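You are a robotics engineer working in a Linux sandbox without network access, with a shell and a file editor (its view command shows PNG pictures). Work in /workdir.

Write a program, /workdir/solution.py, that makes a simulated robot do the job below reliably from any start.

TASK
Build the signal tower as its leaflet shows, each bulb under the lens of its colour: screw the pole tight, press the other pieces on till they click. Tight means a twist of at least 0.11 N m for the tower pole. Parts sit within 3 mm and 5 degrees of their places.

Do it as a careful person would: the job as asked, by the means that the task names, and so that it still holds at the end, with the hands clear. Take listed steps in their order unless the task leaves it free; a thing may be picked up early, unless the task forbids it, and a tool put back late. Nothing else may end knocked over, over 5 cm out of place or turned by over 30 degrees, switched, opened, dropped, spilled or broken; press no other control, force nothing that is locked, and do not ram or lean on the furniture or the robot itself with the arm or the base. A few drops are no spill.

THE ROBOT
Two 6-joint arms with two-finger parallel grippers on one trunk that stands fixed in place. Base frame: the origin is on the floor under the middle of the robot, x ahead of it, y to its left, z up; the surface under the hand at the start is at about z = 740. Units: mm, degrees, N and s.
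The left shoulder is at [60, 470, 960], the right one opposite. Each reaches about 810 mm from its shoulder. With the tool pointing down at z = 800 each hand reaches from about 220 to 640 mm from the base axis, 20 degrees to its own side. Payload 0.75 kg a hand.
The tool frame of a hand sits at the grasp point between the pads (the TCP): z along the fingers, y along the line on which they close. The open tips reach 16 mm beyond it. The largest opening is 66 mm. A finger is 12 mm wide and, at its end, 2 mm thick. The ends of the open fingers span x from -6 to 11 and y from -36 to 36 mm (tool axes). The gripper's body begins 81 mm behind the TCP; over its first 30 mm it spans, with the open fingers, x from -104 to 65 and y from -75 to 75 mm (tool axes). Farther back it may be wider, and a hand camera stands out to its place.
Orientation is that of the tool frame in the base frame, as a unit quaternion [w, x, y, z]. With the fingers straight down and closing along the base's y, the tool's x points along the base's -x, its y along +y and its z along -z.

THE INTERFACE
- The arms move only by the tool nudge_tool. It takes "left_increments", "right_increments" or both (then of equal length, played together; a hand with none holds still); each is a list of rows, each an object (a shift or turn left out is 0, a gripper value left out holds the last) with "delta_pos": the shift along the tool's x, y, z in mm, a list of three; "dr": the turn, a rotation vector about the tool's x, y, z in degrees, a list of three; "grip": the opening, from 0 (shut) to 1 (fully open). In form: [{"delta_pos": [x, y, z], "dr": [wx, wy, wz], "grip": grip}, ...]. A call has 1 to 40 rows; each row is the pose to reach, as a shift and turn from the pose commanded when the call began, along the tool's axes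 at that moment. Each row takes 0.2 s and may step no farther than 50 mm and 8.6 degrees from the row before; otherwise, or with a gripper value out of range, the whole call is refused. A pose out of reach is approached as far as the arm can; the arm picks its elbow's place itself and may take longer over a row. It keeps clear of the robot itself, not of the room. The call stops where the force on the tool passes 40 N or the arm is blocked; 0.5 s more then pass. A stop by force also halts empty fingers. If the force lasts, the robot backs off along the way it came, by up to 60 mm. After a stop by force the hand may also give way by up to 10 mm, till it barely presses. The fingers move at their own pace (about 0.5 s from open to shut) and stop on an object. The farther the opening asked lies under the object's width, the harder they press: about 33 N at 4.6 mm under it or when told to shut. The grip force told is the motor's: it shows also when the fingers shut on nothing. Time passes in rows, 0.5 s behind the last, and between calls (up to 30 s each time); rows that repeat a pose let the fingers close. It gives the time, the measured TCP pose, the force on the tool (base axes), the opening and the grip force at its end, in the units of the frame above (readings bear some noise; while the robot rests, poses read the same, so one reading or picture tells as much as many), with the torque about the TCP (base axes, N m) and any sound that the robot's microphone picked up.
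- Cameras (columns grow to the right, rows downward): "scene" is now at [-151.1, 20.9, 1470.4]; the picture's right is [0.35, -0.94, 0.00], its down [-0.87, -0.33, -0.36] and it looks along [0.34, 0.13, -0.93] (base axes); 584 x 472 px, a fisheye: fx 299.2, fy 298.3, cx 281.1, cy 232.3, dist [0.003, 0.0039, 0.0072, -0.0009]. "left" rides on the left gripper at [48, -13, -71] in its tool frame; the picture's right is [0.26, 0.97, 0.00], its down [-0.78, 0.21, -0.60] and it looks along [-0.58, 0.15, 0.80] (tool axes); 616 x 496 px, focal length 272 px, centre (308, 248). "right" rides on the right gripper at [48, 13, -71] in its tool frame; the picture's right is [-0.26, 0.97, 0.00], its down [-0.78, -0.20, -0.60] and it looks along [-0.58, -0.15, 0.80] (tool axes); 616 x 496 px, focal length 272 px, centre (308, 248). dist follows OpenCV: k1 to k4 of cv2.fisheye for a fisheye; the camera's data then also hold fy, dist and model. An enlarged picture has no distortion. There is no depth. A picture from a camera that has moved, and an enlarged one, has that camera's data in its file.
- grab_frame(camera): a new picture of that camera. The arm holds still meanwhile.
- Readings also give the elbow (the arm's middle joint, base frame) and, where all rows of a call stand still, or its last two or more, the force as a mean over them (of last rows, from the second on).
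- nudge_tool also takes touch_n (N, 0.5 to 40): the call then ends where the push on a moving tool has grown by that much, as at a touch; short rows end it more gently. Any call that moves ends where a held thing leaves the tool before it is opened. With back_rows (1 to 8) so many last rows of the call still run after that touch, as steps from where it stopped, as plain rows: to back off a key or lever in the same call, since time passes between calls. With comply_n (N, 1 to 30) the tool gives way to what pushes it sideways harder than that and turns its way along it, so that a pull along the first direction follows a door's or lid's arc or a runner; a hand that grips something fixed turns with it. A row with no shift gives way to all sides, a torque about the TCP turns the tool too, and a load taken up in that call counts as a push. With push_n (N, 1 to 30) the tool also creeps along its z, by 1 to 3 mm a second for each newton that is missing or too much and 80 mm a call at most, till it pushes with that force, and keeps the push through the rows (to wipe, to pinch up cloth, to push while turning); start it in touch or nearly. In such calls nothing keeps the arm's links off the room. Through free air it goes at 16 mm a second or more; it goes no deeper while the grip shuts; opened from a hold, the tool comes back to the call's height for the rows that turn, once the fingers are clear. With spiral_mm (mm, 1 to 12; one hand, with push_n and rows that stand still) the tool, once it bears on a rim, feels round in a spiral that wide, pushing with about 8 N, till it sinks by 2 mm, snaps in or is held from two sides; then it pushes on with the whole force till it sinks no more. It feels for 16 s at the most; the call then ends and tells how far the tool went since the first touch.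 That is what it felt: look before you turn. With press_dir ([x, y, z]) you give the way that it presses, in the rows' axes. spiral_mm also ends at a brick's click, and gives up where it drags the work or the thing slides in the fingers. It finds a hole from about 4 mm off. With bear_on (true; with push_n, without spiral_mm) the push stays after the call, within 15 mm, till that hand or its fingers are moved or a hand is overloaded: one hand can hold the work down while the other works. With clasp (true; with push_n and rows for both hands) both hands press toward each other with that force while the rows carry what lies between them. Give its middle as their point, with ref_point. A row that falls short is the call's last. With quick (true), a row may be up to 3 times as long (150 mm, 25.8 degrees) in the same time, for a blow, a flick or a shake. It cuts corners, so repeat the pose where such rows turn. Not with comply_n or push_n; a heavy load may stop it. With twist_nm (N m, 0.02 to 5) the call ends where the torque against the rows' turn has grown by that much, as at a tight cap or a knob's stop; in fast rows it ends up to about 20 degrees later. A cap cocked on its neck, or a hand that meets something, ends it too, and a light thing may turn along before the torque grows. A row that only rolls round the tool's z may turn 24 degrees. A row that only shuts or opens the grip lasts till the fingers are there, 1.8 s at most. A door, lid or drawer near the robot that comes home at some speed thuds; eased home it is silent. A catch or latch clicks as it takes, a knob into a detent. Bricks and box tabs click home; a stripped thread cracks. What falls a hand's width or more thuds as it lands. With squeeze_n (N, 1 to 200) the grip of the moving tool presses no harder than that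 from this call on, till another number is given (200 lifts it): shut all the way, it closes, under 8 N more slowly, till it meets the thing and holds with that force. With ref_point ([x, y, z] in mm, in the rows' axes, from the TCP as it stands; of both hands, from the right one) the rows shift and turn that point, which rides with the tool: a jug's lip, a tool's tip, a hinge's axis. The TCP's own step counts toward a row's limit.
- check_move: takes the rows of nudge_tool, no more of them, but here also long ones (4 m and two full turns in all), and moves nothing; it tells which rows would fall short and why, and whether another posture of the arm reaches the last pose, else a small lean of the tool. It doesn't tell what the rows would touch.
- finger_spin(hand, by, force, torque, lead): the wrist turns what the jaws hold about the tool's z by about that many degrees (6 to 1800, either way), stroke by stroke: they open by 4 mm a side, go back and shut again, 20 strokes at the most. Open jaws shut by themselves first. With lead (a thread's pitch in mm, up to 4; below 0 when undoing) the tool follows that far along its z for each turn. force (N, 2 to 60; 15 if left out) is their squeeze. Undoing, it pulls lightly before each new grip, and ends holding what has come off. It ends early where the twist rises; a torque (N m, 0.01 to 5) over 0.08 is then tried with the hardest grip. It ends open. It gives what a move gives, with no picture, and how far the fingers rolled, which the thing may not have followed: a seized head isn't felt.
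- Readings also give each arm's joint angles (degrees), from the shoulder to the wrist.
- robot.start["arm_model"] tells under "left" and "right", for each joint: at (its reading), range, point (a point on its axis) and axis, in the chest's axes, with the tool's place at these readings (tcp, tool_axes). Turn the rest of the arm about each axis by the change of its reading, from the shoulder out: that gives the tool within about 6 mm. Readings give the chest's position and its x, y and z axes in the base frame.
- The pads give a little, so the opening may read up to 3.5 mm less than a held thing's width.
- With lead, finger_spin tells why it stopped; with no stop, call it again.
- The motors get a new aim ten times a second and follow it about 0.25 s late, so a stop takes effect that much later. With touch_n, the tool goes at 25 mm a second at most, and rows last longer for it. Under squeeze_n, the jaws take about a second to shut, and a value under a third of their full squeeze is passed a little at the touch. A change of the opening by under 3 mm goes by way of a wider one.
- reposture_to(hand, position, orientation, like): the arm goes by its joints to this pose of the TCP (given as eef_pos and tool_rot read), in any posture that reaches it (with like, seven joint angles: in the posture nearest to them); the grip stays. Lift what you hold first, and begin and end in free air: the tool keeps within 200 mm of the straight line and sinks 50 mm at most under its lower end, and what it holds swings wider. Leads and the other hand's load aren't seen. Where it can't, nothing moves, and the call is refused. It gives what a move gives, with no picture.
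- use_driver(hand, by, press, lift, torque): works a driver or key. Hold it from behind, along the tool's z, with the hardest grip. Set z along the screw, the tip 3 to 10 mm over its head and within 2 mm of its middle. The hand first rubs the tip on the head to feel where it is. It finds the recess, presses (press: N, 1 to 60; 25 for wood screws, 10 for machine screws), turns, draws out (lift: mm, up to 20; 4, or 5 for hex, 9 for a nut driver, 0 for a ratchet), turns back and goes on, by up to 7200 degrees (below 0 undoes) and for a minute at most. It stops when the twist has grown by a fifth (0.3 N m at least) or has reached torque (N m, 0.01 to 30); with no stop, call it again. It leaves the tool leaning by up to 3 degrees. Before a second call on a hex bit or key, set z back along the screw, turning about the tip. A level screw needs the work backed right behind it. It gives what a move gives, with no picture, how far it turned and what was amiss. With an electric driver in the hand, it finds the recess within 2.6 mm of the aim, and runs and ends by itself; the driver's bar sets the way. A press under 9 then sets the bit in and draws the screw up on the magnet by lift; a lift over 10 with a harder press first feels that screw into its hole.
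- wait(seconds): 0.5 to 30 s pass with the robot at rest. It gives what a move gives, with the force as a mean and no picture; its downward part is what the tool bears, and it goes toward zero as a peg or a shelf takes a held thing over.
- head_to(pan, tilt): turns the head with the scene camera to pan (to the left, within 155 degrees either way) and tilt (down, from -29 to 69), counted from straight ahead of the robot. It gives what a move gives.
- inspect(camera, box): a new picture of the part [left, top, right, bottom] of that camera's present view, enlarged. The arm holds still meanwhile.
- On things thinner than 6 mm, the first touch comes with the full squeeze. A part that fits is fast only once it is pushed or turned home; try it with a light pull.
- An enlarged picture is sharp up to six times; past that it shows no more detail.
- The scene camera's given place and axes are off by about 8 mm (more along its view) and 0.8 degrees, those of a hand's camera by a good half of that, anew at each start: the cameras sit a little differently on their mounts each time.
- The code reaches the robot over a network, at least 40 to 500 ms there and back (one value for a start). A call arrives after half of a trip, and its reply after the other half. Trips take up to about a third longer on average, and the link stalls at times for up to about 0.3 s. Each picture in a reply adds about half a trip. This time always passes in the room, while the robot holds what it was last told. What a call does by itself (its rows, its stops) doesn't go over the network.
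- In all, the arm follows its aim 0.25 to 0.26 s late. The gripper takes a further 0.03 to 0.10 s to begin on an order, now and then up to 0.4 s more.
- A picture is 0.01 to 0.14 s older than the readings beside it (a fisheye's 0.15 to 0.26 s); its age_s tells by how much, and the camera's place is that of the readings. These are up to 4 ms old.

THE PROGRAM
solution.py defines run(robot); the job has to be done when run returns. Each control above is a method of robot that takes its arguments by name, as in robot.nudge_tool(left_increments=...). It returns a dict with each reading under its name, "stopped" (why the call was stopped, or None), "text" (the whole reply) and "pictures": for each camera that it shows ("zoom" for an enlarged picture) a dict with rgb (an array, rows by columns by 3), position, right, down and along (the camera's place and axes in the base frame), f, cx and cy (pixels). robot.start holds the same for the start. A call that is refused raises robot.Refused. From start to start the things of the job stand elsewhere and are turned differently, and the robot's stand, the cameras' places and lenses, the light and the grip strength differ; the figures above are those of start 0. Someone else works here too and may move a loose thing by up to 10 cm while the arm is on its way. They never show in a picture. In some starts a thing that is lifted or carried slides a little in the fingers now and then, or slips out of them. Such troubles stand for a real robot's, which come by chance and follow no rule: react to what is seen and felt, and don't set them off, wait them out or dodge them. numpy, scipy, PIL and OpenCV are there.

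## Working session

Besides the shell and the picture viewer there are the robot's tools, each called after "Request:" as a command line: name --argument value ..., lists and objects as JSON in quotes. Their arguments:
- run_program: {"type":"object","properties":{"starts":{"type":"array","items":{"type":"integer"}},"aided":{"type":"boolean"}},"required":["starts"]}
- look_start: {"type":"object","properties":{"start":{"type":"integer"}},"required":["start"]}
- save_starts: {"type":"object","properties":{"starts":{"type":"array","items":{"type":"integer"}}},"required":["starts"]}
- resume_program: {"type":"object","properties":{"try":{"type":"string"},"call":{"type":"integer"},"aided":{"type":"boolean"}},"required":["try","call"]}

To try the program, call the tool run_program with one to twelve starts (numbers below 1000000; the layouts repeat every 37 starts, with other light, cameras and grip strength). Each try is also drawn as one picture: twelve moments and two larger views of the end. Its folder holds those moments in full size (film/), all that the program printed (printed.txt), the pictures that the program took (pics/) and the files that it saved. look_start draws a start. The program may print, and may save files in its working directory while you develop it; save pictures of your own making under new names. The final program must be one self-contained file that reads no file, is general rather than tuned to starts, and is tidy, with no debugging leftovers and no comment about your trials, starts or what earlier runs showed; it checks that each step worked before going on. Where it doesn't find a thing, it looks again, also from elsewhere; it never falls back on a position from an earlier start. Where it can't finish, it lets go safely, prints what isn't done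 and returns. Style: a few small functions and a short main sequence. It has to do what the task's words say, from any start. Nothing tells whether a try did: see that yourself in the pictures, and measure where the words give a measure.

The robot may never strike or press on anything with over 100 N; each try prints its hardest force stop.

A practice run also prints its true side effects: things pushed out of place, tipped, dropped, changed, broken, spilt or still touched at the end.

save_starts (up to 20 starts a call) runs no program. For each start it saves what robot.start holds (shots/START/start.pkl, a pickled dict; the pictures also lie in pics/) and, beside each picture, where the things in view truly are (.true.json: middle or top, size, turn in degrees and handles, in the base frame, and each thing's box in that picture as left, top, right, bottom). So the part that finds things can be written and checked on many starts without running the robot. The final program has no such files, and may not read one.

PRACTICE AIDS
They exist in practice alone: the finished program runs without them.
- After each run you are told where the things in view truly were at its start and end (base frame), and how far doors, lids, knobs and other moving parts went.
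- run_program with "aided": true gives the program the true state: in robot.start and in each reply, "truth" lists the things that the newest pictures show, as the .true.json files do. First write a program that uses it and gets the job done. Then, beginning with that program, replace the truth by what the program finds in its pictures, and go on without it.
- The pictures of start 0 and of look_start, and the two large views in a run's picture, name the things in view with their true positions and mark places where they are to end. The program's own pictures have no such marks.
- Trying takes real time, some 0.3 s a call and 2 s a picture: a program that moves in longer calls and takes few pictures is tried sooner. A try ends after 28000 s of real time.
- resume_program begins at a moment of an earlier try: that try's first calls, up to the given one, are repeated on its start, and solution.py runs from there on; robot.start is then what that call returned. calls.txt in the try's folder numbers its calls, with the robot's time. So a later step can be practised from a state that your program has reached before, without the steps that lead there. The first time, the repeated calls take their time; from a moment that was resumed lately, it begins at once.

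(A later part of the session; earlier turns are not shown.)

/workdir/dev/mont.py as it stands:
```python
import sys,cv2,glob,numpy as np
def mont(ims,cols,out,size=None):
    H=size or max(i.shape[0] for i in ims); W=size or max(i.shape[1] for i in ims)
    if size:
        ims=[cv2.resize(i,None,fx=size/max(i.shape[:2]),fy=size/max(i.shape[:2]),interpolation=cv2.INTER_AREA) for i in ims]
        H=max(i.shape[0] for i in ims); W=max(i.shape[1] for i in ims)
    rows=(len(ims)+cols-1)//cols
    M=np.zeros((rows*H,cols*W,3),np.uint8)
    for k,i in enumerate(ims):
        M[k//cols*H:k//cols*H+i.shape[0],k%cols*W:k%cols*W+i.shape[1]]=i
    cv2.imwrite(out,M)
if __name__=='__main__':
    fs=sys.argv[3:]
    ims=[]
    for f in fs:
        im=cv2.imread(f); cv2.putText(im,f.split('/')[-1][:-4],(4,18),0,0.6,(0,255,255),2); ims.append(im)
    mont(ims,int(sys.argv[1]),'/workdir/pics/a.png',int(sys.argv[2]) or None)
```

```bash
cd /workdir; python dev/summ.py 032 | cut -c1-330; awk '/MOUNT  green bulb/{p=1} p' runs/032_start52/log.txt | grep -v "DRIFT\|level_by" | head -95 | cut -c1-200
```

```text
032_start39 t825 net 9 twist 0.173 collar 1.8 1.6 1.6 1.6 reset 1.7 1.6 1.7 reset 1.1 | amber bulb<pop> side housing <snap>
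032_start40 t994 net 9 twist 0.250 collar 2.9 2.8 2.8 2.8 reset 0.7 | ! Trouble: the green bulb is not where it was. amber bulb<pop, snap> side housing <snap>
032_start42 t916 net 9 twist 0.156 collar 1.7 2.5 2.5 2.6 reset 2.4 2.5 2.5 reset 0.8 | amber bulb<pop> refast amber lens<snap> side housing <snap>
032_start43 t1223 net 9 twist 0.235 collar 1.6 1.5 1.5 1.6 reset 1.1 | amber bulb<pop> ! Trouble: the cover is not where it was. turn ! Trouble: the cover is not where it was. ! Trouble: no hand can bring the cover to the tower. ! Trouble: no hand can bring the cover to the tower. ! Trouble: no hand can bring the cover to the to
032_start44 t1032 net 9 twist 0.201 collar 2.5 2.3 2.3 2.3 reset 3.0 2.4 2.4 reset 1.0 | amber lens<snap, pop> refast red bulb<snap> side housing <snap>
032_start50 t1218 net 9 twist 0.255 collar 1.5 1.0 | ! Trouble: the collar is not where it was. green lens<snap, pop> refast amber bulb<snap> side housing <snap>
032_start52 t868 net 0 twist 0.195 collar 1.0 1.3 1.4 1.5 reset 0.6 | green bulb<pop> green bulb retry ! Trouble: the tower is not seen under the green bulb. ! Trouble: the foot is not where it was. ! Trouble: the foot is not where it was. ! Trouble: the foot is not where it was. ! Trouble: the foot is not where it was. ! Troubl
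032_start53 t850 net 9 twist 0.120 0.142 collar 1.3 1.4 1.4 1.5 reset 0.6 | amber bulb<pop> side housing <snap>
032_start55 t1016 net 9 twist 0.212 collar 1.8 1.8 1.8 1.9 reset 0.5 | amber bulb<pop, snap> side housing <snap>
032_start57 t980 net 9 twist 0.156 collar 1.8 1.9 1.9 1.9 reset 0.7 | green bulb<pop> refast green lens<snap> side housing <snap>
032_start58 t820 net 9 twist 0.316 collar 1.6 1.5 1.5 1.6 reset 0.9 | green bulb<snap, pop> refast green bulb<snap> green lens<snap, pop> refast amber bulb<snap> side housing <snap>
032_start60 t961 net 9 twist 0.143 collar 2.3 2.4 2.4 2.4 reset 1.5 1.5 1.5 reset 1.7 1.7 1.7 reset 1.2 | red bulb<pop, snap> side housing <snap>
#206 t470 c60 MOUNT  green bulb
#206 t470 c61 SIGHT_TOWER  right 16 30
#209 t481 c62    fit tower sc 0.69 moved [-3.2 -3.7 -0. ] tilt 0.5 base [366.1 -18.6 740. ] foot(368 -18 740 t0)
#209 t481 c63 PICK  right green bulb R
#211 t487 c63    fit bulb sc 0.57 moved [-0.3 -2.9  2.5] tilt 0.4 base [ 345.2 -156.7  742.5] green bulb(348 -156 740 t0)
#212 t490 c63    settle r n1 miss [-1.3  0.2 -0.7] lag [ -3.3  -4.6 -10.4]
#213 t490 c64    fit bulb sc 0.59 moved [ 1.4  2.2 -2.8] tilt 0.3 base [ 346.5 -155.2  739.6] green bulb(348 -156 740 t0)
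#215 t495 c64    settle r n2 miss [-1.2 -1.3 -0.1] lag [ 0.   0.3 -6.5]
#216 t495 c64    fit bulb sc 0.57 moved [0.3 0.1 0.4] tilt 0.1 base [ 346.6 -155.2  739.9] green bulb(348 -156 740 t0)
#217 t498 c64    settle r n1 miss [ 1.6  1.2 -0.1] lag [ 1.   1.2 -6.9]
#218 t498 c65    fit bulb sc 0.58 moved [0.  0.2 0.2] tilt 0.1 base [ 346.7 -155.1  740.2] green bulb(348 -156 740 t0)
#219 t501 c65    settle r n1 miss [ 1.3 -1.5 -0.2] lag [ 1.7 -0.5 -7.4]
#220 t503 c65    grip r 0 w 16.7 gf 27.3 read [ 347.8 -151.3  763.5]
#221 t505 c65    glide r miss [ 0.7 -0.4 -3.6] turn [-0.4 -0.1  0.1]
#222 t505 c65    fit bulb sc 0.65 moved [-2.5 -0.   2.4] tilt 0.6 base [ 345.5 -152.6  780.9] green bulb(347 -153 780 t1)
#222 t505 c65 PUT_ON  right 16
#224 t509 c66    fit bulb sc 0.61 moved [ 0.2 -0.3 -2.1] tilt 0.3 base [369.8 -18.9 897.9] green bulb(370 -18 897 t0)
#224 t509 c67    fit tower sc 0.58 moved [ 0.1 -0.3  0.2] tilt 0.1 base [367.5 -19.1 740.4] foot(368 -18 740 t0)
#225 t514 c67    settle r n1 miss [ 0.5 -1.2 -1.3] lag [ -1.7  -0.8 -12.2]
#226 t514 c67    fit bulb sc 0.62 moved [ 0.4  0.1 -0.4] tilt 0.9 base [367.5 -17.6 878.2] green bulb(368 -17 877 t1)
#226 t514 c68    fit tower sc 0.63 moved [-0.6  0.2  0.1] tilt 0.1 base [367.1 -18.5 740.4] foot(368 -18 740 t0)
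#227 t518 c68    settle r n1 miss [ 0.6  0.1 -0.6] lag [ -1.4  -0.7 -12.5]
#228 t518 c68    fit bulb sc 0.63 moved [ 0.6 -0.1 -0.3] tilt 0.4 base [367.1 -18.8 868.7] green bulb(368 -18 868 t0)
#228 t518 c68    fit tower sc 0.64 moved [ 0.1 -0.1  0.3] tilt 0.1 base [367.2 -18.6 740.7] foot(368 -18 740 t0)
#229 t521 c69    press r 0N read [368.2 -15.8 880.4] held [366.8 -17.7 858.1] F [2.6 2.4 6.2] T [-0.28, 0.16, -0.03]
#230 t522 c69    press r 3N read [368.5 -16.2 879.3] held [367.1 -18.1 857. ] F [-1.8 -3.2  7.4] T [0.25, -0.28, 0.05]
#231 t524 c69    press r 7N read [368.5 -16.2 879.3] held [367.1 -18.1 857. ] F [ 6.2  8.3 16.9] T [-0.23, 0.01, 0.02]
#232 t526 c69    press r 12N read [368.2 -16.5 879.4] held [366.8 -18.4 857.1] F [-1.6 -1.7 15.5] T [0.27, -0.26, 0.03]
#233 t528 c69    !!   ['heard: pop']
#233 t528 c69    press r 18N read [367.6 -17.4 878.6] held [366.1 -19.4 856.3] F [ 6.2  8.1 25.4] T [-0.01, 0.04, -0.02]
#234 t531 c69    press r 0N read [368.  -16.7 878.9] held [366.5 -18.7 856.6] F [1.2 1.9 8.7] T [-0.34, 0.29, 0.01]
#234 t531 c69 PRESS_HOME right 0 -> False green bulb(368 -18 868 t0) foot(368 -18 740 t0)
#235 t532 c69    glide r miss [1.  2.  0.7] turn [-0.  -0.   0.4]
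#236 t532 c69    fit bulb sc 0.55 moved [ 0.1 -0.7  0.8] tilt 0.0 base [365.6 -21.4 881.7] green bulb(366 -20 881 t1)
#236 t532 c70    fit tower sc 0.31 moved [0.  0.5 0.4] tilt 0.5 base [367.3 -18.9 741.1] foot(368 -18 740 t0)
#236 t532 c70 PRINT Trouble: the tower is not seen under the green bulb.
#236 t532 c70 EMPTY_HANDS 
#238 t538 c70    glide l miss [ 1.3 -1.7  0.5] turn [1.3 0.2 0.1]
#239 t540 c70    glide r miss [1.8 1.3 1.1] turn [ 0.3 -0.2  0. ]
#239 t540 c70 PUT_BACK  right
#239 t540 c70 SET_DOWN  right [ 345.4 -153.9  740. ] R [ 0. -0.  1.]
#241 t544 c71    fit bulb sc 0.59 moved [ 0.3 -0.  -0.5] tilt 0.1 base [ 346.8 -149.4  806.1] green bulb(349 -150 804 t3)
#243 t548 c71    press r 0N read [ 358.7 -142.5  804.3] held [ 357.5 -143.6  782.4] F [-3.3 -5.3 35.3] T [-0.3, 0.27, -0.07]
#245 t553 c71    grip r 1 w 65.8 gf 0.1 read [ 358.8 -141.3  804.4]
#246 t556 c71    glide r miss [ 1.   1.3 -3.7] turn [-0.3 -0.   0.3]
#248 t559 c71    glide r miss [ 1.   1.5 -4.2] turn [-0.5  0.1  0.4]
#248 t559 c71 RECOVER 
#254 t567 c91 found cover(598 58) red bulb(622 -16) amber bulb(419 345) green lens(588 235) buzzer(474 -173) amber lens(632 -218) red lens(442 -296) green bulb(395 -161) missing ['foot'] suspects [('g
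#256 t592 c98 found  missing ['green bulb', 'foot'] suspects [('green bulb', 'green bulb(360 -145 782 t0)')]
#258 t602 c111 found foot(367 -21) red lens(436 -290) buzzer(468 -166) amber lens(623 -213) missing ['green bulb'] suspects [('green bulb', 'green bulb(360 -145 782 t0)')]
#259 t619 c111 STAND_UP  green bulb
#261 t622 c114 found foot(367 -22) buzzer(468 -167) missing [] suspects []
#261 t622 c120 REST sc 0.46 axis [0. 0. 1.] mid [ 368.1 -138.4  778. ] green bulb(360 -145 782 t0)
#261 t622 c120 MOUNT  green bulb
#261 t622 c120 SIGHT_TOWER  right 16 30
#263 t636 c122    fit tower sc 0.32 moved [1.8 0.  0.5] tilt 1.2 base [367.8 -18.1 740.5] foot(368 -18 740 t0)
#263 t636 c123    fit tower sc 0.33 moved [0.3 0.2 0.2] tilt 0.3 base [367.8 -18.2 740.7] foot(368 -18 740 t0)
#263 t636 c127    fit tower sc 0.32 moved [1.9 0.2 0.6] tilt 1.4 base [367.8 -18.1 740.6] foot(368 -18 740 t0)
#263 t636 c128    fit tower sc 0.33 moved [0.2 0.1 0.1] tilt 0.2 base [367.8 -18.2 740.7] foot(368 -18 740 t0)
#263 t636 c128 PRINT Trouble: the foot is not where it was.
#263 t636 c128 EMPTY_HANDS 
#265 t647 c128    glide l miss [ 1.5 -2.7  0.8] turn [0.9 0.1 0.1]
#267 t650 c128    glide r miss [ 1.3  1.8 -1.9] turn [-0.3  0.1  0.1]
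#267 t650 c128 RECOVER 
#273 t658 c135 found cover(598 58) red bulb(622 -16) amber bulb(419 345) green lens(588 235) buzzer(474 -173) amber lens(632 -218) red lens(442 -296) green bulb(395 -161) missing ['foot'] suspects []
#275 t671 c139 found  missing ['green bulb', 'foot'] suspects []
#277 t679 c142 found foot(368 -21) red lens(436 -290) buzzer(467 -168) amber lens(624 -213) missing ['green bulb'] suspects []
#278 t685 c142 MOUNT  green bulb
#278 t685 c142 SIGHT_TOWER  right 16 30
#280 t690 c143    fit tower sc 0.33 moved [ 1.7 -1.1  0.7] tilt 1.6 base [367.6 -18.5 740.8] foot(368 -18 740 t0)
#280 t690 c143    fit tower sc 0.33 moved [ 0.1 -0.   0. ] tilt 0.1 base [367.6 -18.5 740.8] foot(368 -18 740 t0)
#280 t690 c147    fit tower sc 0.33 moved [ 1.7 -1.1  0.8] tilt 1.6 base [367.6 -18.5 740.8] foot(368 -18 740 t0)
#280 t690 c147    fit tower sc 0.33 moved [-0.  0. -0.] tilt 0.0 base [367.6 -18.5 740.8] foot(368 -18 740 t0)
#280 t690 c147 PRINT Trouble: the foot is not where it was.
#280 t690 c147 EMPTY_HANDS 
#282 t700 c147    glide l miss [ 1.1 -2.6  1.8] turn [ 0.8  0.2 -0.1]
#284 t703 c147    glide r miss [ 0.3  1.5 -2.4] turn [-0.3  0.2  0.1]
#284 t703 c147 RECOVER 
#290 t712 c154 found cover(598 58) red bulb(622 -16) amber bulb(419 345) green lens(588 235) buzzer(474 -173) amber lens(632 -218) red lens(442 -296) green bulb(395 -161) missing ['foot'] suspects []
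#292 t724 c158 found  missing ['green bulb', 'foot'] suspects []
#294 t731 c160 found foot(368 -22) red lens(436 -290) buzzer(467 -168) green bulb(381 -122) amber lens(624 -213) missing [] suspects []
#295 t736 c160 MOUNT  green bulb
#295 t736 c160 SIGHT_TOWER  right 16 30
#297 t742 c162    fit tower sc 0.33 moved [0.9 0.  0.9] tilt 1.7 base [367.7 -18.7 741. ] foot(368 -18 740 t0)
#297 t742 c162    fit tower sc 0.33 moved [ 0. -0. -0.] tilt 0.0 base [367.7 -18.7 741. ] foot(368 -18 740 t0)
#297 t742 c166    fit tower sc 0.33 moved [0.9 0.  0.9] tilt 1.7 base [367.7 -18.7 741. ] foot(368 -18 740 t0)
#297 t742 c166    fit tower sc 0.33 moved [ 0.  0. -0.] tilt 0.0 base [367.7 -18.7 741. ] foot(368 -18 740 t0)
#297 t742 c166 PRINT Trouble: the foot is not where it was.
#297 t742 c166 EMPTY_HANDS 
#299 t752 c166    glide l miss [ 0.9 -2.6  1.1] turn [ 0.9  0.2 -0.2]
#301 t755 c166    glide r miss [-0.   3.1 -3.4] turn [-0.2  0.3  0.3]
#301 t755 c166 RECOVER 
#307 t764 c173 found cover(598 58) red bulb(622 -16) amber bulb(419 345) green lens(588 235) buzzer(474 -173) amber lens(632 -218) red lens(442 -296) green bulb(395 -161) missing ['foot'] suspects []
#309 t776 c178 found  missing ['green bulb', 'foot'] suspects []
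#311 t783 c180 found foot(367 -21) red lens(436 -290) buzzer(468 -166) amber lens(623 -213) missing ['green bulb'] suspects []
```

```bash
cd /workdir && python dev/mont.py 3 520 runs/032_start52/fit0228.jpg runs/032_start52/fit0236.jpg runs/032_start52/fit0241.jpg; sed -n 226,246p runs/032_start52/calls.txt | cut -c1-220;  awk '/MOUNT  housing/{p=1} /MOUNT  green bulb/{p=0} p' runs/032_start52/log.txt | tail -12 | cut -c1-200
```

```text
226 514.0 s inspect
227 517.7 s nudge_tool
228 518.1 s inspect
229 521.0 s nudge_tool
230 522.5 s nudge_tool
231 524.1 s nudge_tool
232 525.9 s nudge_tool
233 527.6 s nudge_tool
234 530.6 s nudge_tool
235 532.4 s nudge_tool
236 532.9 s inspect
237 535.9 s nudge_tool
238 538.1 s nudge_tool
239 540.2 s nudge_tool
240 543.5 s nudge_tool
241 543.9 s inspect
242 547.0 s nudge_tool
243 548.5 s nudge_tool
244 550.2 s nudge_tool
245 553.4 s nudge_tool
246 555.7 s nudge_tool
#199 t457 c59    settle l n1 miss [-0.3  0.2 -1.8] lag [-0.1  1.8 -7.5]
#200 t457 c59    DRIFT [-0.6  0.6 -0.4] [-0.1  0.1  0.1]
#200 t457 c60    fit housing sc 0.62 moved [-0.5  0.6 -0.4] tilt 0.2 base [368.5 -15.2 833.3] housing(368 -18 832 t0)
#200 t457 c60    fit tower sc 0.64 moved [-0.  -0.1 -0. ] tilt 0.1 base [368.4 -15.4 740.9] foot(368 -18 740 t0)
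#200 t457 c60    level_by l E [ 1.  -2.9  0. ]
#201 t461 c60    press l 0N read [369.9 -17.5 845.7] held [369.  -15.7 817.1] F [-4.3  5.2  4.4] T [0.14, 0.07, -0.01]
#202 t463 c60    press l 3N read [370.1 -17.8 844.6] held [369.2 -16.  816. ] F [-0.4 -1.1  6.5] T [0.22, 0.12, -0.04]
#203 t464 c60    !!   ['heard: snap']
#203 t464 c60    press l 7N read [370.  -17.1 843.5] held [369.2 -15.2 814.9] F [ 5.2 -7.5 14.2] T [0.13, 0.11, -0.05]
#203 t464 c60 PRESS_HOME left 0 -> True housing(368 -18 832 t0) foot(368 -18 740 t0)
#205 t467 c60    grip l 1 w 66.0 gf 0.0 read [367.9 -13.9 839.7]
#206 t470 c60    glide l miss [ 0.4 -0.4  2.1] turn [-0.4 -0.2  0.1]
```

View /workdir/pics/a.png

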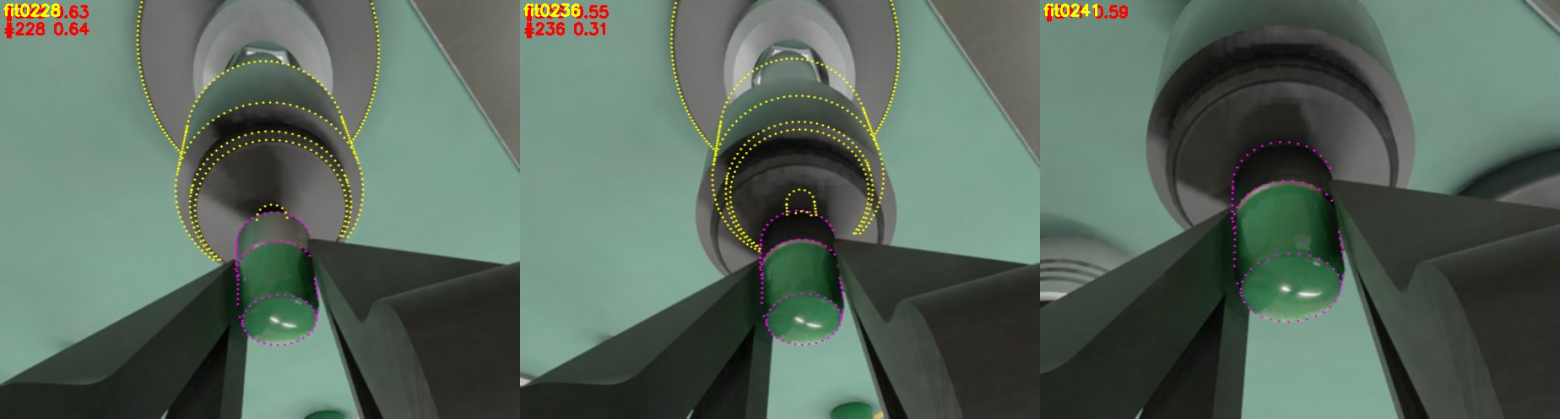

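```bash
cd /workdir && grep -h "heard" runs/0[23]*/log.txt | grep -c inspect; awk '/MOUNT  cover/{p=1} p' runs/032_start43/log.txt | grep -v "DRIFT\|level_by\|glide" | head -64 | cut -c1-220; ls runs/032_start43 | grep "find\|rest" | tr '\n' ' '
```

```text
0
#419 t878 c141 MOUNT  cover
#419 t878 c143 PICK  left cover R
#421 t884 c144    fit cover sc 0.75 moved [ 4.6 -7.1  7. ] tilt 1.7 base [448.8  36.9 747. ] cover(442 38 740 t0)
#422 t887 c144    settle l n1 miss [ 1.9 -0.8  1.7] lag [-1.5  3.1 -7.6]
#423 t887 c144    fit cover sc 0.08 moved [ 9.8 -0.5 12.2] tilt 0.0 base [455.9  37.9 758.8] cover(507 -20 740 t0)
#423 t887 c144 PRINT Trouble: the cover is not where it was.
#423 t887 c144 EMPTY_HANDS 
#427 t894 c144 RECOVER 
#433 t904 c158 found foot(388 -16) cover(358 -15) missing [] suspects [('cover', 'cover(507 -20 740 t0)')]
#433 t904 c158 STAND_UP  cover
#435 t922 c161 found foot(361 -6) missing [] suspects []
#435 t922 c167 REST sc 0.49 axis [ 0.7 -0.7  0. ] mid [389.5  -9.5 788.2] cover(507 -20 740 t0)
#435 t922 c168 TURNING cover right from [387.8  -7.7 740. ] [ 0.7 -0.7  0. ] z [-0.5  0.5 -0.6] to [ 420.  -142.1  740. ] z [-0.3  0.4 -0.9] axis [-0.1  0.1  1. ]
#435 t922 c168 PICK  right cover R
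#437 t938 c168    fit cover sc 0.19 moved [ 19.1 -16.8  -1. ] tilt 0.7 base [401.2 -18.8 763.9] cover(507 -20 740 t0)
#437 t938 c168    fit cover sc 0.24 moved [ 2.1 -5.   2.8] tilt 0.4 base [403.3 -23.8 766.8] cover(507 -20 740 t0)
#437 t938 c169    fit cover sc 0.25 moved [ 17.8 -15.4  -2.3] tilt 3.2 base [399.9 -17.5 762.3] cover(507 -20 740 t0)
#437 t938 c169    fit cover sc 0.24 moved [-0.2  0.2 -0.2] tilt 0.3 base [399.7 -17.3 762.1] cover(507 -20 740 t0)
#437 t938 c169 PRINT Trouble: the cover is not where it was.
#437 t938 c169 EMPTY_HANDS 
#441 t945 c169 RECOVER 
#447 t956 c183 found foot(388 -16) cover(358 -19) missing [] suspects [('cover', 'cover(507 -20 740 t0)')]
#447 t956 c183 STAND_UP  cover
#449 t975 c187 found foot(360 -4) missing [] suspects []
#449 t975 c192 REST sc 0.47 axis [0. 0. 1.] mid [345.5 -24.  793.5] cover(507 -20 740 t0)
#449 t975 c192 MOUNT  cover
#449 t975 c289 PRINT Trouble: no hand can bring the cover to the tower.
#449 t975 c289 EMPTY_HANDS 
#453 t1012 c289 RECOVER 
#459 t1018 c293 found foot(388 -16) cover(358 -17) missing [] suspects []
#459 t1018 c293 MOUNT  cover
#459 t1018 c406 PRINT Trouble: no hand can bring the cover to the tower.
#459 t1018 c406 EMPTY_HANDS 
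#463 t1056 c406 RECOVER 
#469 t1061 c411 found foot(388 -16) cover(358 -15) missing [] suspects []
#469 t1061 c411 MOUNT  cover
#469 t1061 c524 PRINT Trouble: no hand can bring the cover to the tower.
#469 t1061 c524 EMPTY_HANDS 
#473 t1098 c524 RECOVER 
#479 t1103 c529 found foot(388 -16) missing ['cover'] suspects []
#481 t1113 c533 found foot(353 -19) cover(495 -28) missing [] suspects []
#482 t1121 c533 MOUNT  cover
#482 t1121 c533 SIGHT_TOWER  right 20 30
#484 t1126 c535    fit tower sc 0.64 moved [-5.9 -3.3  2.5] tilt 0.3 base [363.4 -10.  742.5] foot(366 -12 740 t0)
#484 t1126 c535 PICK  right cover R
#486 t1132 c536    fit cover sc 0.73 moved [-3.8 -3.7  1.8] tilt 0.6 base [507.  -19.8 741.8] cover(507 -20 740 t0)
#487 t1135 c536    settle r n1 miss [-0.3 -1.4  0.6] lag [ -2.6  -2.2 -10.8]
#488 t1135 c536    fit cover sc 0.64 moved [-0.1 -0.2  0.4] tilt 0.1 base [505.7 -19.8 742.2] cover(507 -20 740 t0)
#490 t1139 c536    settle r n2 miss [1.2 0.2 3.1] lag [ 3.2  0.4 -2.1]
#491 t1139 c537    fit cover sc 0.60 moved [ 0.3 -0.   0.4] tilt 0.1 base [506.1 -19.9 742.6] cover(507 -20 740 t0)
#492 t1141 c537    settle r n1 miss [-1.7 -1.8 -2.8] lag [ 1.3 -1.3 -5.1]
#493 t1141 c537    fit cover sc 0.61 moved [0.  0.1 0. ] tilt 0.1 base [506.1 -19.8 742.7] cover(507 -20 740 t0)
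#494 t1143 c537    settle r n1 miss [-0.5  0.7 -0. ] lag [ 1.3 -0.  -5.2]
#495 t1145 c537    grip r 0 w 48.9 gf 32.9 read [507.2 -19.9 763.7]
#497 t1147 c538    fit cover sc 0.61 moved [ 0.5 -0.8  1.3] tilt 0.9 base [505.  -20.8 775.2] cover(506 -21 771 t1)
#497 t1147 c538 PUT_ON  right 20
#499 t1151 c538    fit cover sc 0.52 moved [-0.1 -0.6 -1.1] tilt 0.1 base [ 363.9  -10.4 1014.2] cover(366 -12 1010 t2)
#499 t1151 c540    fit tower sc 0.62 moved [ 1.3 -0.9  0.3] tilt 0.1 base [363.  -10.9 742.7] foot(366 -12 740 t0)
#501 t1158 c540    settle r n2 miss [-0.7  0.2 -1.3] lag [ -1.    2.4 -11.2]
#502 t1158 c540    fit cover sc 0.54 moved [-0.7 -0.5  0. ] tilt 0.9 base [ 363.4  -11.6 1018. ] cover(366 -13 1015 t1)
#502 t1158 c541    fit tower sc 0.61 moved [ 0.  -0.  -0.1] tilt 0.1 base [363.6 -11.1 742.6] foot(366 -12 740 t0)
#503 t1162 c541    settle r n1 miss [-0.2  0.   0.1] lag [ -0.7   2.8 -10.9]
#504 t1162 c541    fit cover sc 0.53 moved [-0.4 -0.4 -0.3] tilt 0.3 base [ 363.   -11.7 1007.1] cover(365 -13 1004 t2)
#504 t1162 c542    fit tower sc 0.62 moved [ 0.   0.2 -0.4] tilt 0.1 base [362.9 -11.1 742.2] foot(366 -12 740 t0)
find0006.jpg find0433.jpg find0435.jpg find0447.jpg find0449.jpg find0459.jpg find0469.jpg find0479.jpg find0481.jpg rest0435.jpg rest0449.jpg 
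```

```bash
cd /workdir; wc -l dev/src/*; cat dev/build.sh; cat dev/src/a_head.py dev/src/b_shapes.py dev/src/c_arm.py
```

```text
   71 dev/src/a_head.py
  127 dev/src/b_shapes.py
   76 dev/src/c_arm.py
  152 dev/src/d_view.py
  120 dev/src/e_find.py
  188 dev/src/f_hand.py
  121 dev/src/g_plan.py
  113 dev/src/h_bench.py
  217 dev/src/i_skills.py
   80 dev/src/j_site.py
  235 dev/src/k_mount.py
   68 dev/src/z_main.py
 1568 total
#!/bin/bash
cd /workdir; cat dev/src/*.py > solution.py
[ "$1" = final ] || cat dev/tail.py >> solution.py
python -m py_compile solution.py && wc -l solution.py; python -m pyflakes solution.py 2>/dev/null | head
"""Builds the signal tower of the leaflet with both arms.

The head camera finds the parts. The hand cameras then fit each part's outline to the picture, since the
arms' own readings are some millimetres and degrees off. Units: mm, degrees, N; poses are (position, axes).
"""
import re
from collections import defaultdict, namedtuple
from contextlib import suppress
from functools import cache
from itertools import product

import cv2
import numpy as np
from scipy.spatial import ConvexHull
from scipy.spatial.transform import Rotation

UP = np.array([0.0, 0.0, 1.0])
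TABLE_Z = 740.0


class Trouble(Exception):
    """A step did not work."""


# ---------------------------------------------------------------- geometry

def unit(v):
    return v / np.maximum(np.linalg.norm(v, axis=-1, keepdims=True), 1e-9)


def distance(a, b):
    return np.linalg.norm(np.subtract(a, b), axis=-1)


def turn(vector):
    return Rotation.from_rotvec(vector, degrees=True).as_matrix()


def turn_vector(axes):
    return Rotation.from_matrix(axes).as_rotvec(degrees=True)


def align(a, b):
    """The smallest rotation that takes direction a to direction b."""
    normal = np.cross(a, b)
    return turn(unit(normal) * np.degrees(np.arctan2(np.linalg.norm(normal), a @ b)))


def angle_between(a, b):
    return np.degrees(np.arccos(np.clip(a @ b, -1, 1)))


def same_tilt(direction, other):
    """The direction, raised or lowered till it is as steep as the other one."""
    return np.hypot(*other[:2]) * unit(direction * [1, 1, 0]) + other[2] * UP


def on_table(point):
    return np.array([point[0], point[1], TABLE_Z])


def leaning(heading, lean):
    """The rotation that swings the lower end of something upright by lean toward the heading."""
    return turn(heading * UP) @ turn([0, -lean, 0])


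def tool_axes(heading, lean):
    """The fingers point down and close across the heading."""
    return leaning(heading, lean) @ np.diag([-1.0, 1.0, -1.0])


# ---------------------------------------------------------------- the parts

RAY_STEPS = np.geomspace(0.7, 330, 60, dtype=np.float32)


class Shape:
    """A body of revolution: its straight walls, the circles that show as edges, and its radius by height."""

    def __init__(self, profile, rings, bore=0.0):
        profile = np.array(profile, float)
        self.walls = [(*a, *b) for a, b in zip(profile, profile[1:]) if b[1] - a[1] > 1.5]
        self.rings, self.bore, self.height = list(rings), bore, profile[-1, 1]
        self.radii = np.interp(np.arange(0.05, self.height, 0.1), profile[:, 1], profile[:, 0])

    @property
    def radius(self):
        return self.radii.max()

    def resting(self, spot, axis):
        """Where its base is when it rests on the table with this axis, its middle over the spot."""
        height = (self.radii * np.hypot(*axis[:2]) - np.arange(len(self.radii)) / 10 * axis[2]).max()
        return spot + height * UP - self.height / 2 * axis * [1, 1, 0]

    def bulk(self, base, axis):
        """The upright cylinder round it: its base, radius and height."""
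        sine, cosine = np.hypot(*axis[:2]), abs(axis[2])
        height = self.height * cosine + 2 * self.radius * sine
        return base + self.height / 2 * axis - height / 2 * UP, np.hypot(self.radius, self.height / 2 * sine), height

    def plus(self, other, seat, edges=True):
        """This shape with another one set on its axis, the seat above its base."""
        both = Shape([(0, 0), (0, max(self.height, seat + other.height))], self.rings)
        both.walls = list(self.walls)
        for radii, start in ((self.radii, 0), (other.radii, round(seat * 10))):
            both.radii[start:start + len(radii)] = np.maximum(both.radii[start:start + len(radii)], radii)
        if edges:
            both.walls += [(r0, z0 + seat, r1, z1 + seat) for r0, z0, r1, z1 in other.walls]
            both.rings += [(r, z + seat) for r, z in other.rings]
        return both

    def hides(self, base, axis, points, eye):
        """Which points the body hides from the eye."""
        start, way = np.float32(points - base), np.float32(unit(eye - points))
        z = (start @ np.float32(axis))[:, None] + (way @ np.float32(axis))[:, None] * RAY_STEPS
        square = (start ** 2).sum(1)[:, None] + (2 * (start * way).sum(1)[:, None] + RAY_STEPS) * RAY_STEPS - z ** 2
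        outer = self.radii.take((z * 10).astype(int), mode='clip') - 0.12
        return ((z > 0.1) & (z < self.height - 0.1) & (square < outer ** 2) & (square > 1.02 * self.bore ** 2 - 1)).any(1)

    def cover(self, base, axis=UP):
        return lambda points, eye: self.hides(base, axis, points, eye)

    def outline(self, base, axis, eye, spacing=1.2):
        """Points on the edges that the eye sees, and the edges' directions there."""
        near, side = across(axis, eye - base)
        eye_z, eye_r = (eye - base) @ axis, (eye - base) @ near
        points, tangents = [], []
        for r, z in self.rings:
            t = np.linspace(0, 2 * np.pi, max(8, int(2 * np.pi * r / spacing)), endpoint=False)[:, None]
            points.append(base + z * axis + r * (np.cos(t) * near + np.sin(t) * side))
            tangents.append(np.cos(t) * side - np.sin(t) * near)
        for r0, z0, r1, z1 in self.walls:
            c = (r0 + (r1 - r0) / (z1 - z0) * (eye_z - z0)) / eye_r
            count = max(1, int((z1 - z0) / spacing))
            for sign in (1, -1) if abs(c) < 1 else ():
                out = c * near + sign * np.sqrt(1 - c * c) * side
                run = (z1 - z0) * axis + (r1 - r0) * out
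                points.append(base + z0 * axis + r0 * out + (np.arange(count)[:, None] + 0.5) / count * run)
                tangents.append(np.tile(unit(run), (count, 1)))
        points, tangents = np.vstack(points), np.vstack(tangents)
        seen = ~self.hides(base, axis, points, eye)
        return points[seen], tangents[seen]


def across(axis, toward):
    """Two directions square to the axis, the first as near to the given one as can be."""
    near = unit(toward - np.multiply.outer(toward @ axis, axis))
    return near, np.cross(axis, near)


SPIGOT = Shape([(21, 0), (21, 4.8), (19.7, 6)], [(21, 4.8), (19.7, 6)])
PIN = Shape([(4, 0), (4, 8), (3, 9)], [(4, 0), (3, 9)])
STUD = Shape([(6, 0), (6, 11), (5, 12)], [(5, 12)])
HEXAGON = Shape([(14, 0), (14, 10)], [])
FOOT = Shape([(50, 0), (50, 13), (49, 14)], [(50, 0), (49.4, 13.7)]).plus(HEXAGON, 14, False).plus(STUD, 24)
COLLAR = Shape([(28, 0), (28, 11), (24, 15)], [(28, 0), (28, 11), (24, 15), (16.5, 15)], bore=16.5)
POLE = Shape([(12.5, 0), (12.5, 63.5), (12, 64)], [(12.5, 0), (12.3, 63.7), (6.35, 64)])
HOUSING = Shape([(17, 0), (25, 8), (25, 36)], [(12.8, 0), (17, 0), (25, 8), (25, 36)]).plus(SPIGOT, 36).plus(PIN, 42)
BULB = Shape([(9, 0), (9, 10), (8.5, 10.5), (8.5, 21), (7.5, 25), (0, 28)], [(9, 0), (8.8, 10.2), (7.5, 25)])
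LENS = Shape([(25, 0), (25, 40)], [(21.4, 0), (25, 0), (25, 37), (25, 40)]).plus(SPIGOT, 40).plus(PIN, 46)
BUZZER = Shape([(25, 0), (25, 26)], [(25, z) for z in (0, 11, 21, 26)] + [(21.4, 0), (21, 26)]).plus(SPIGOT, 26)
COVER = Shape([(25, 0), (25, 12), (15, 14.7), (0, 16)], [(21.4, 0), (25, 0), (25, 12)])

# seat: height of its base in the finished tower; entry: how far above the seat it first meets the part below;
# hold: height on it where the pads grip; width: across the pads; paint: its colours, each at a radius and height
Part = namedtuple('Part', 'name shape seat entry hold width paint')


def tier(colour, seat):
    return [Part(f'{colour} bulb', BULB, seat + 6, 9, 19, 17, [(colour, 8, 17), (colour, 4, 26)]),
            Part(f'{colour} lens', LENS, seat, 6, 27, 50, [(colour, 24, 15), (colour, 24, 30), ('matt', 14, 46)])]


PARTS = [Part('foot', FOOT, 0, 0, 30, 27, [('matt', 44, 14), ('matt', 34, 14)]),
         Part('collar', COLLAR, 14, 10, 15, 56, [('light', 20, 15), ('light', 25, 14)]),
         Part('pole', POLE, 24, 12, 40, 25, [('light', 9.5, 64), ('matt', 2, 63), ('mirror', 11, 35)]),
         Part('housing', HOUSING, 74, 14, 24, 50, [('gloss', 24, 12), ('gloss', 24, 30), ('matt', 14, 42)]),
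         *tier('green', 110), *tier('amber', 150), *tier('red', 190),
         Part('buzzer', BUZZER, 230, 6, 19, 50, [('light', 24, 25), ('light', 24, 6), ('matt', 14, 32)]),
         Part('cover', COVER, 256, 6, 14, 50, [('gloss', 24, 6), ('matt', 20, 13), ('matt', 6, 15)])]


def rest_axes(shape):
    """The ways in which a part comes to rest: upright, on its side, and on its top or on the pin there."""
    tilts = (90, 152) if shape in (HOUSING, LENS) else (90,)
    return [UP] + [leaning(heading, tilt) @ UP for tilt, heading in product(tilts, range(0, 360, 15))] \
        + [-UP] * (shape in (COLLAR, BUZZER, COVER))


@cache
def tower_shape(count):
    """The tower with its first parts in place. The collar has play, so its edges don't count."""
    tower = FOOT
    for part in PARTS[1:count]:
        tower = tower.plus(part.shape, part.seat, edges=part.shape is not COLLAR)
    return tower


# ---------------------------------------------------------------- arm kinematics

UPPER_ARM, FOREARM, WRIST_TO_TCP, REACH = 305.8, 300.0, 199.7, 588.0
JOINT_AXES = np.array([[0, 0, 1], [0, 1, 0], [0, 1, 0], [1, 0, 0], [0, 1, 0], [1, 0, 0]], float)
LINKS = [0, UPPER_ARM, FOREARM, 0, WRIST_TO_TCP, 0]
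STIFFNESS = np.array([43, 265, 227, 78, 37, 10.4])  # N m per radian
FRICTION = np.array([0.25, 1.2, 0.55, 0.3, 0.35, 0.3])  # how far a joint trails its command
SAG = np.array([0, 0.4, 0, 0, 0, 0])  # how far its load bends it
RUN_IN = np.array([0.3, 2.6, 1.8, 0.5, -1.2, 0])  # a swing as in going down, wider than the friction's slack
LOWEST = np.array([-100, -150, 10, -110, 13, -165])  # the wrist bends one way only, clear of its singularity
HIGHEST = np.array([100, -11, 160, 110, 118, 165])
FLANGE = turn([0, 90, 0])


def joints_for(shoulder, position, axes, reach=UPPER_ARM + FOREARM - 0.1):
    """Joint angles for a pose; where it is too far, for the nearest pose on the way to it."""
    wrist = position - WRIST_TO_TCP * axes[:, 2] - shoulder
    span = np.clip(np.linalg.norm(wrist), 100, reach)
    pan, rise = np.degrees([np.arctan2(wrist[1], wrist[0]), np.arcsin(unit(wrist)[2])])
    upper, fore = (np.degrees(np.arccos((a * a + span * span - b * b) / (2 * a * span)))
                   for a, b in ((UPPER_ARM, FOREARM), (FOREARM, UPPER_ARM)))
    rest = (turn(pan * UP) @ turn([0, fore - rise, 0])).T @ axes @ FLANGE.T
    wrist_angles = np.arctan2(rest[1, 0], -rest[2, 0]), np.arccos(rest[0, 0]), np.arctan2(rest[0, 1], rest[0, 2])
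    return np.r_[pan, -rise - upper, upper + fore, np.degrees(wrist_angles)]


def linkage(shoulder, joints):
    """The places and axes of the six joints, and the tool's pose."""
    position, frame, places, axes = shoulder, np.eye(3), [], []
    for rotation, axis, length in zip(turn(JOINT_AXES * joints[:, None]), JOINT_AXES, LINKS):
        places.append(position)
        axes.append(frame @ axis)
        frame = frame @ rotation
        position = position + length * frame[:, 0]
    return np.array(places), np.array(axes), (position, frame @ FLANGE)


def straight(start, end, step=35.0, turn_step=7.0):
    """Poses along a straight line, without the first."""
    spin = turn_vector(end[1] @ start[1].T)
    count = int(max(1, np.ceil(distance(end[0], start[0]) / step), np.ceil(np.linalg.norm(spin) / turn_step)))
    return [(start[0] + t * (end[0] - start[0]), turn(t * spin) @ start[1]) for t in np.arange(1, count + 1) / count]


def raised(pose, height):
    return pose[0] + height * UP, pose[1]


def drawn_back(pose, length):
    return pose[0] - length * pose[1][:, 2], pose[1]


def rolled(pose, angle):
    return pose[0], pose[1] @ turn([0, 0, angle])


def reachable(shoulder, pose):
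    """The pose, or the nearest one that the arm can take."""
    return linkage(shoulder, joints_for(shoulder, *pose, REACH).clip(LOWEST, HIGHEST))[2]


def swing(shoulder, start, end):
    """Poses on the way that turns all joints evenly, which stays in reach and off the wrist's singularity."""
    first, last = joints_for(shoulder, *start), joints_for(shoulder, *end)
    count = 1 + int(np.abs(last - first).max() / 7)
    return [linkage(shoulder, joints)[2] for joints in np.linspace(first, last, count + 1)[1:]]


def yielding(shoulder, pose, force):
    """The shift and turn of the command that make the soft joints press the tool down with this force, and only down."""
    places, axes, (tip, _) = linkage(shoulder, joints_for(shoulder, *pose))
    levers = np.cross(axes, tip - places)
    bends = levers @ (-force * UP) / 1000 / STIFFNESS
    return bends @ levers, np.degrees(bends @ axes)
```

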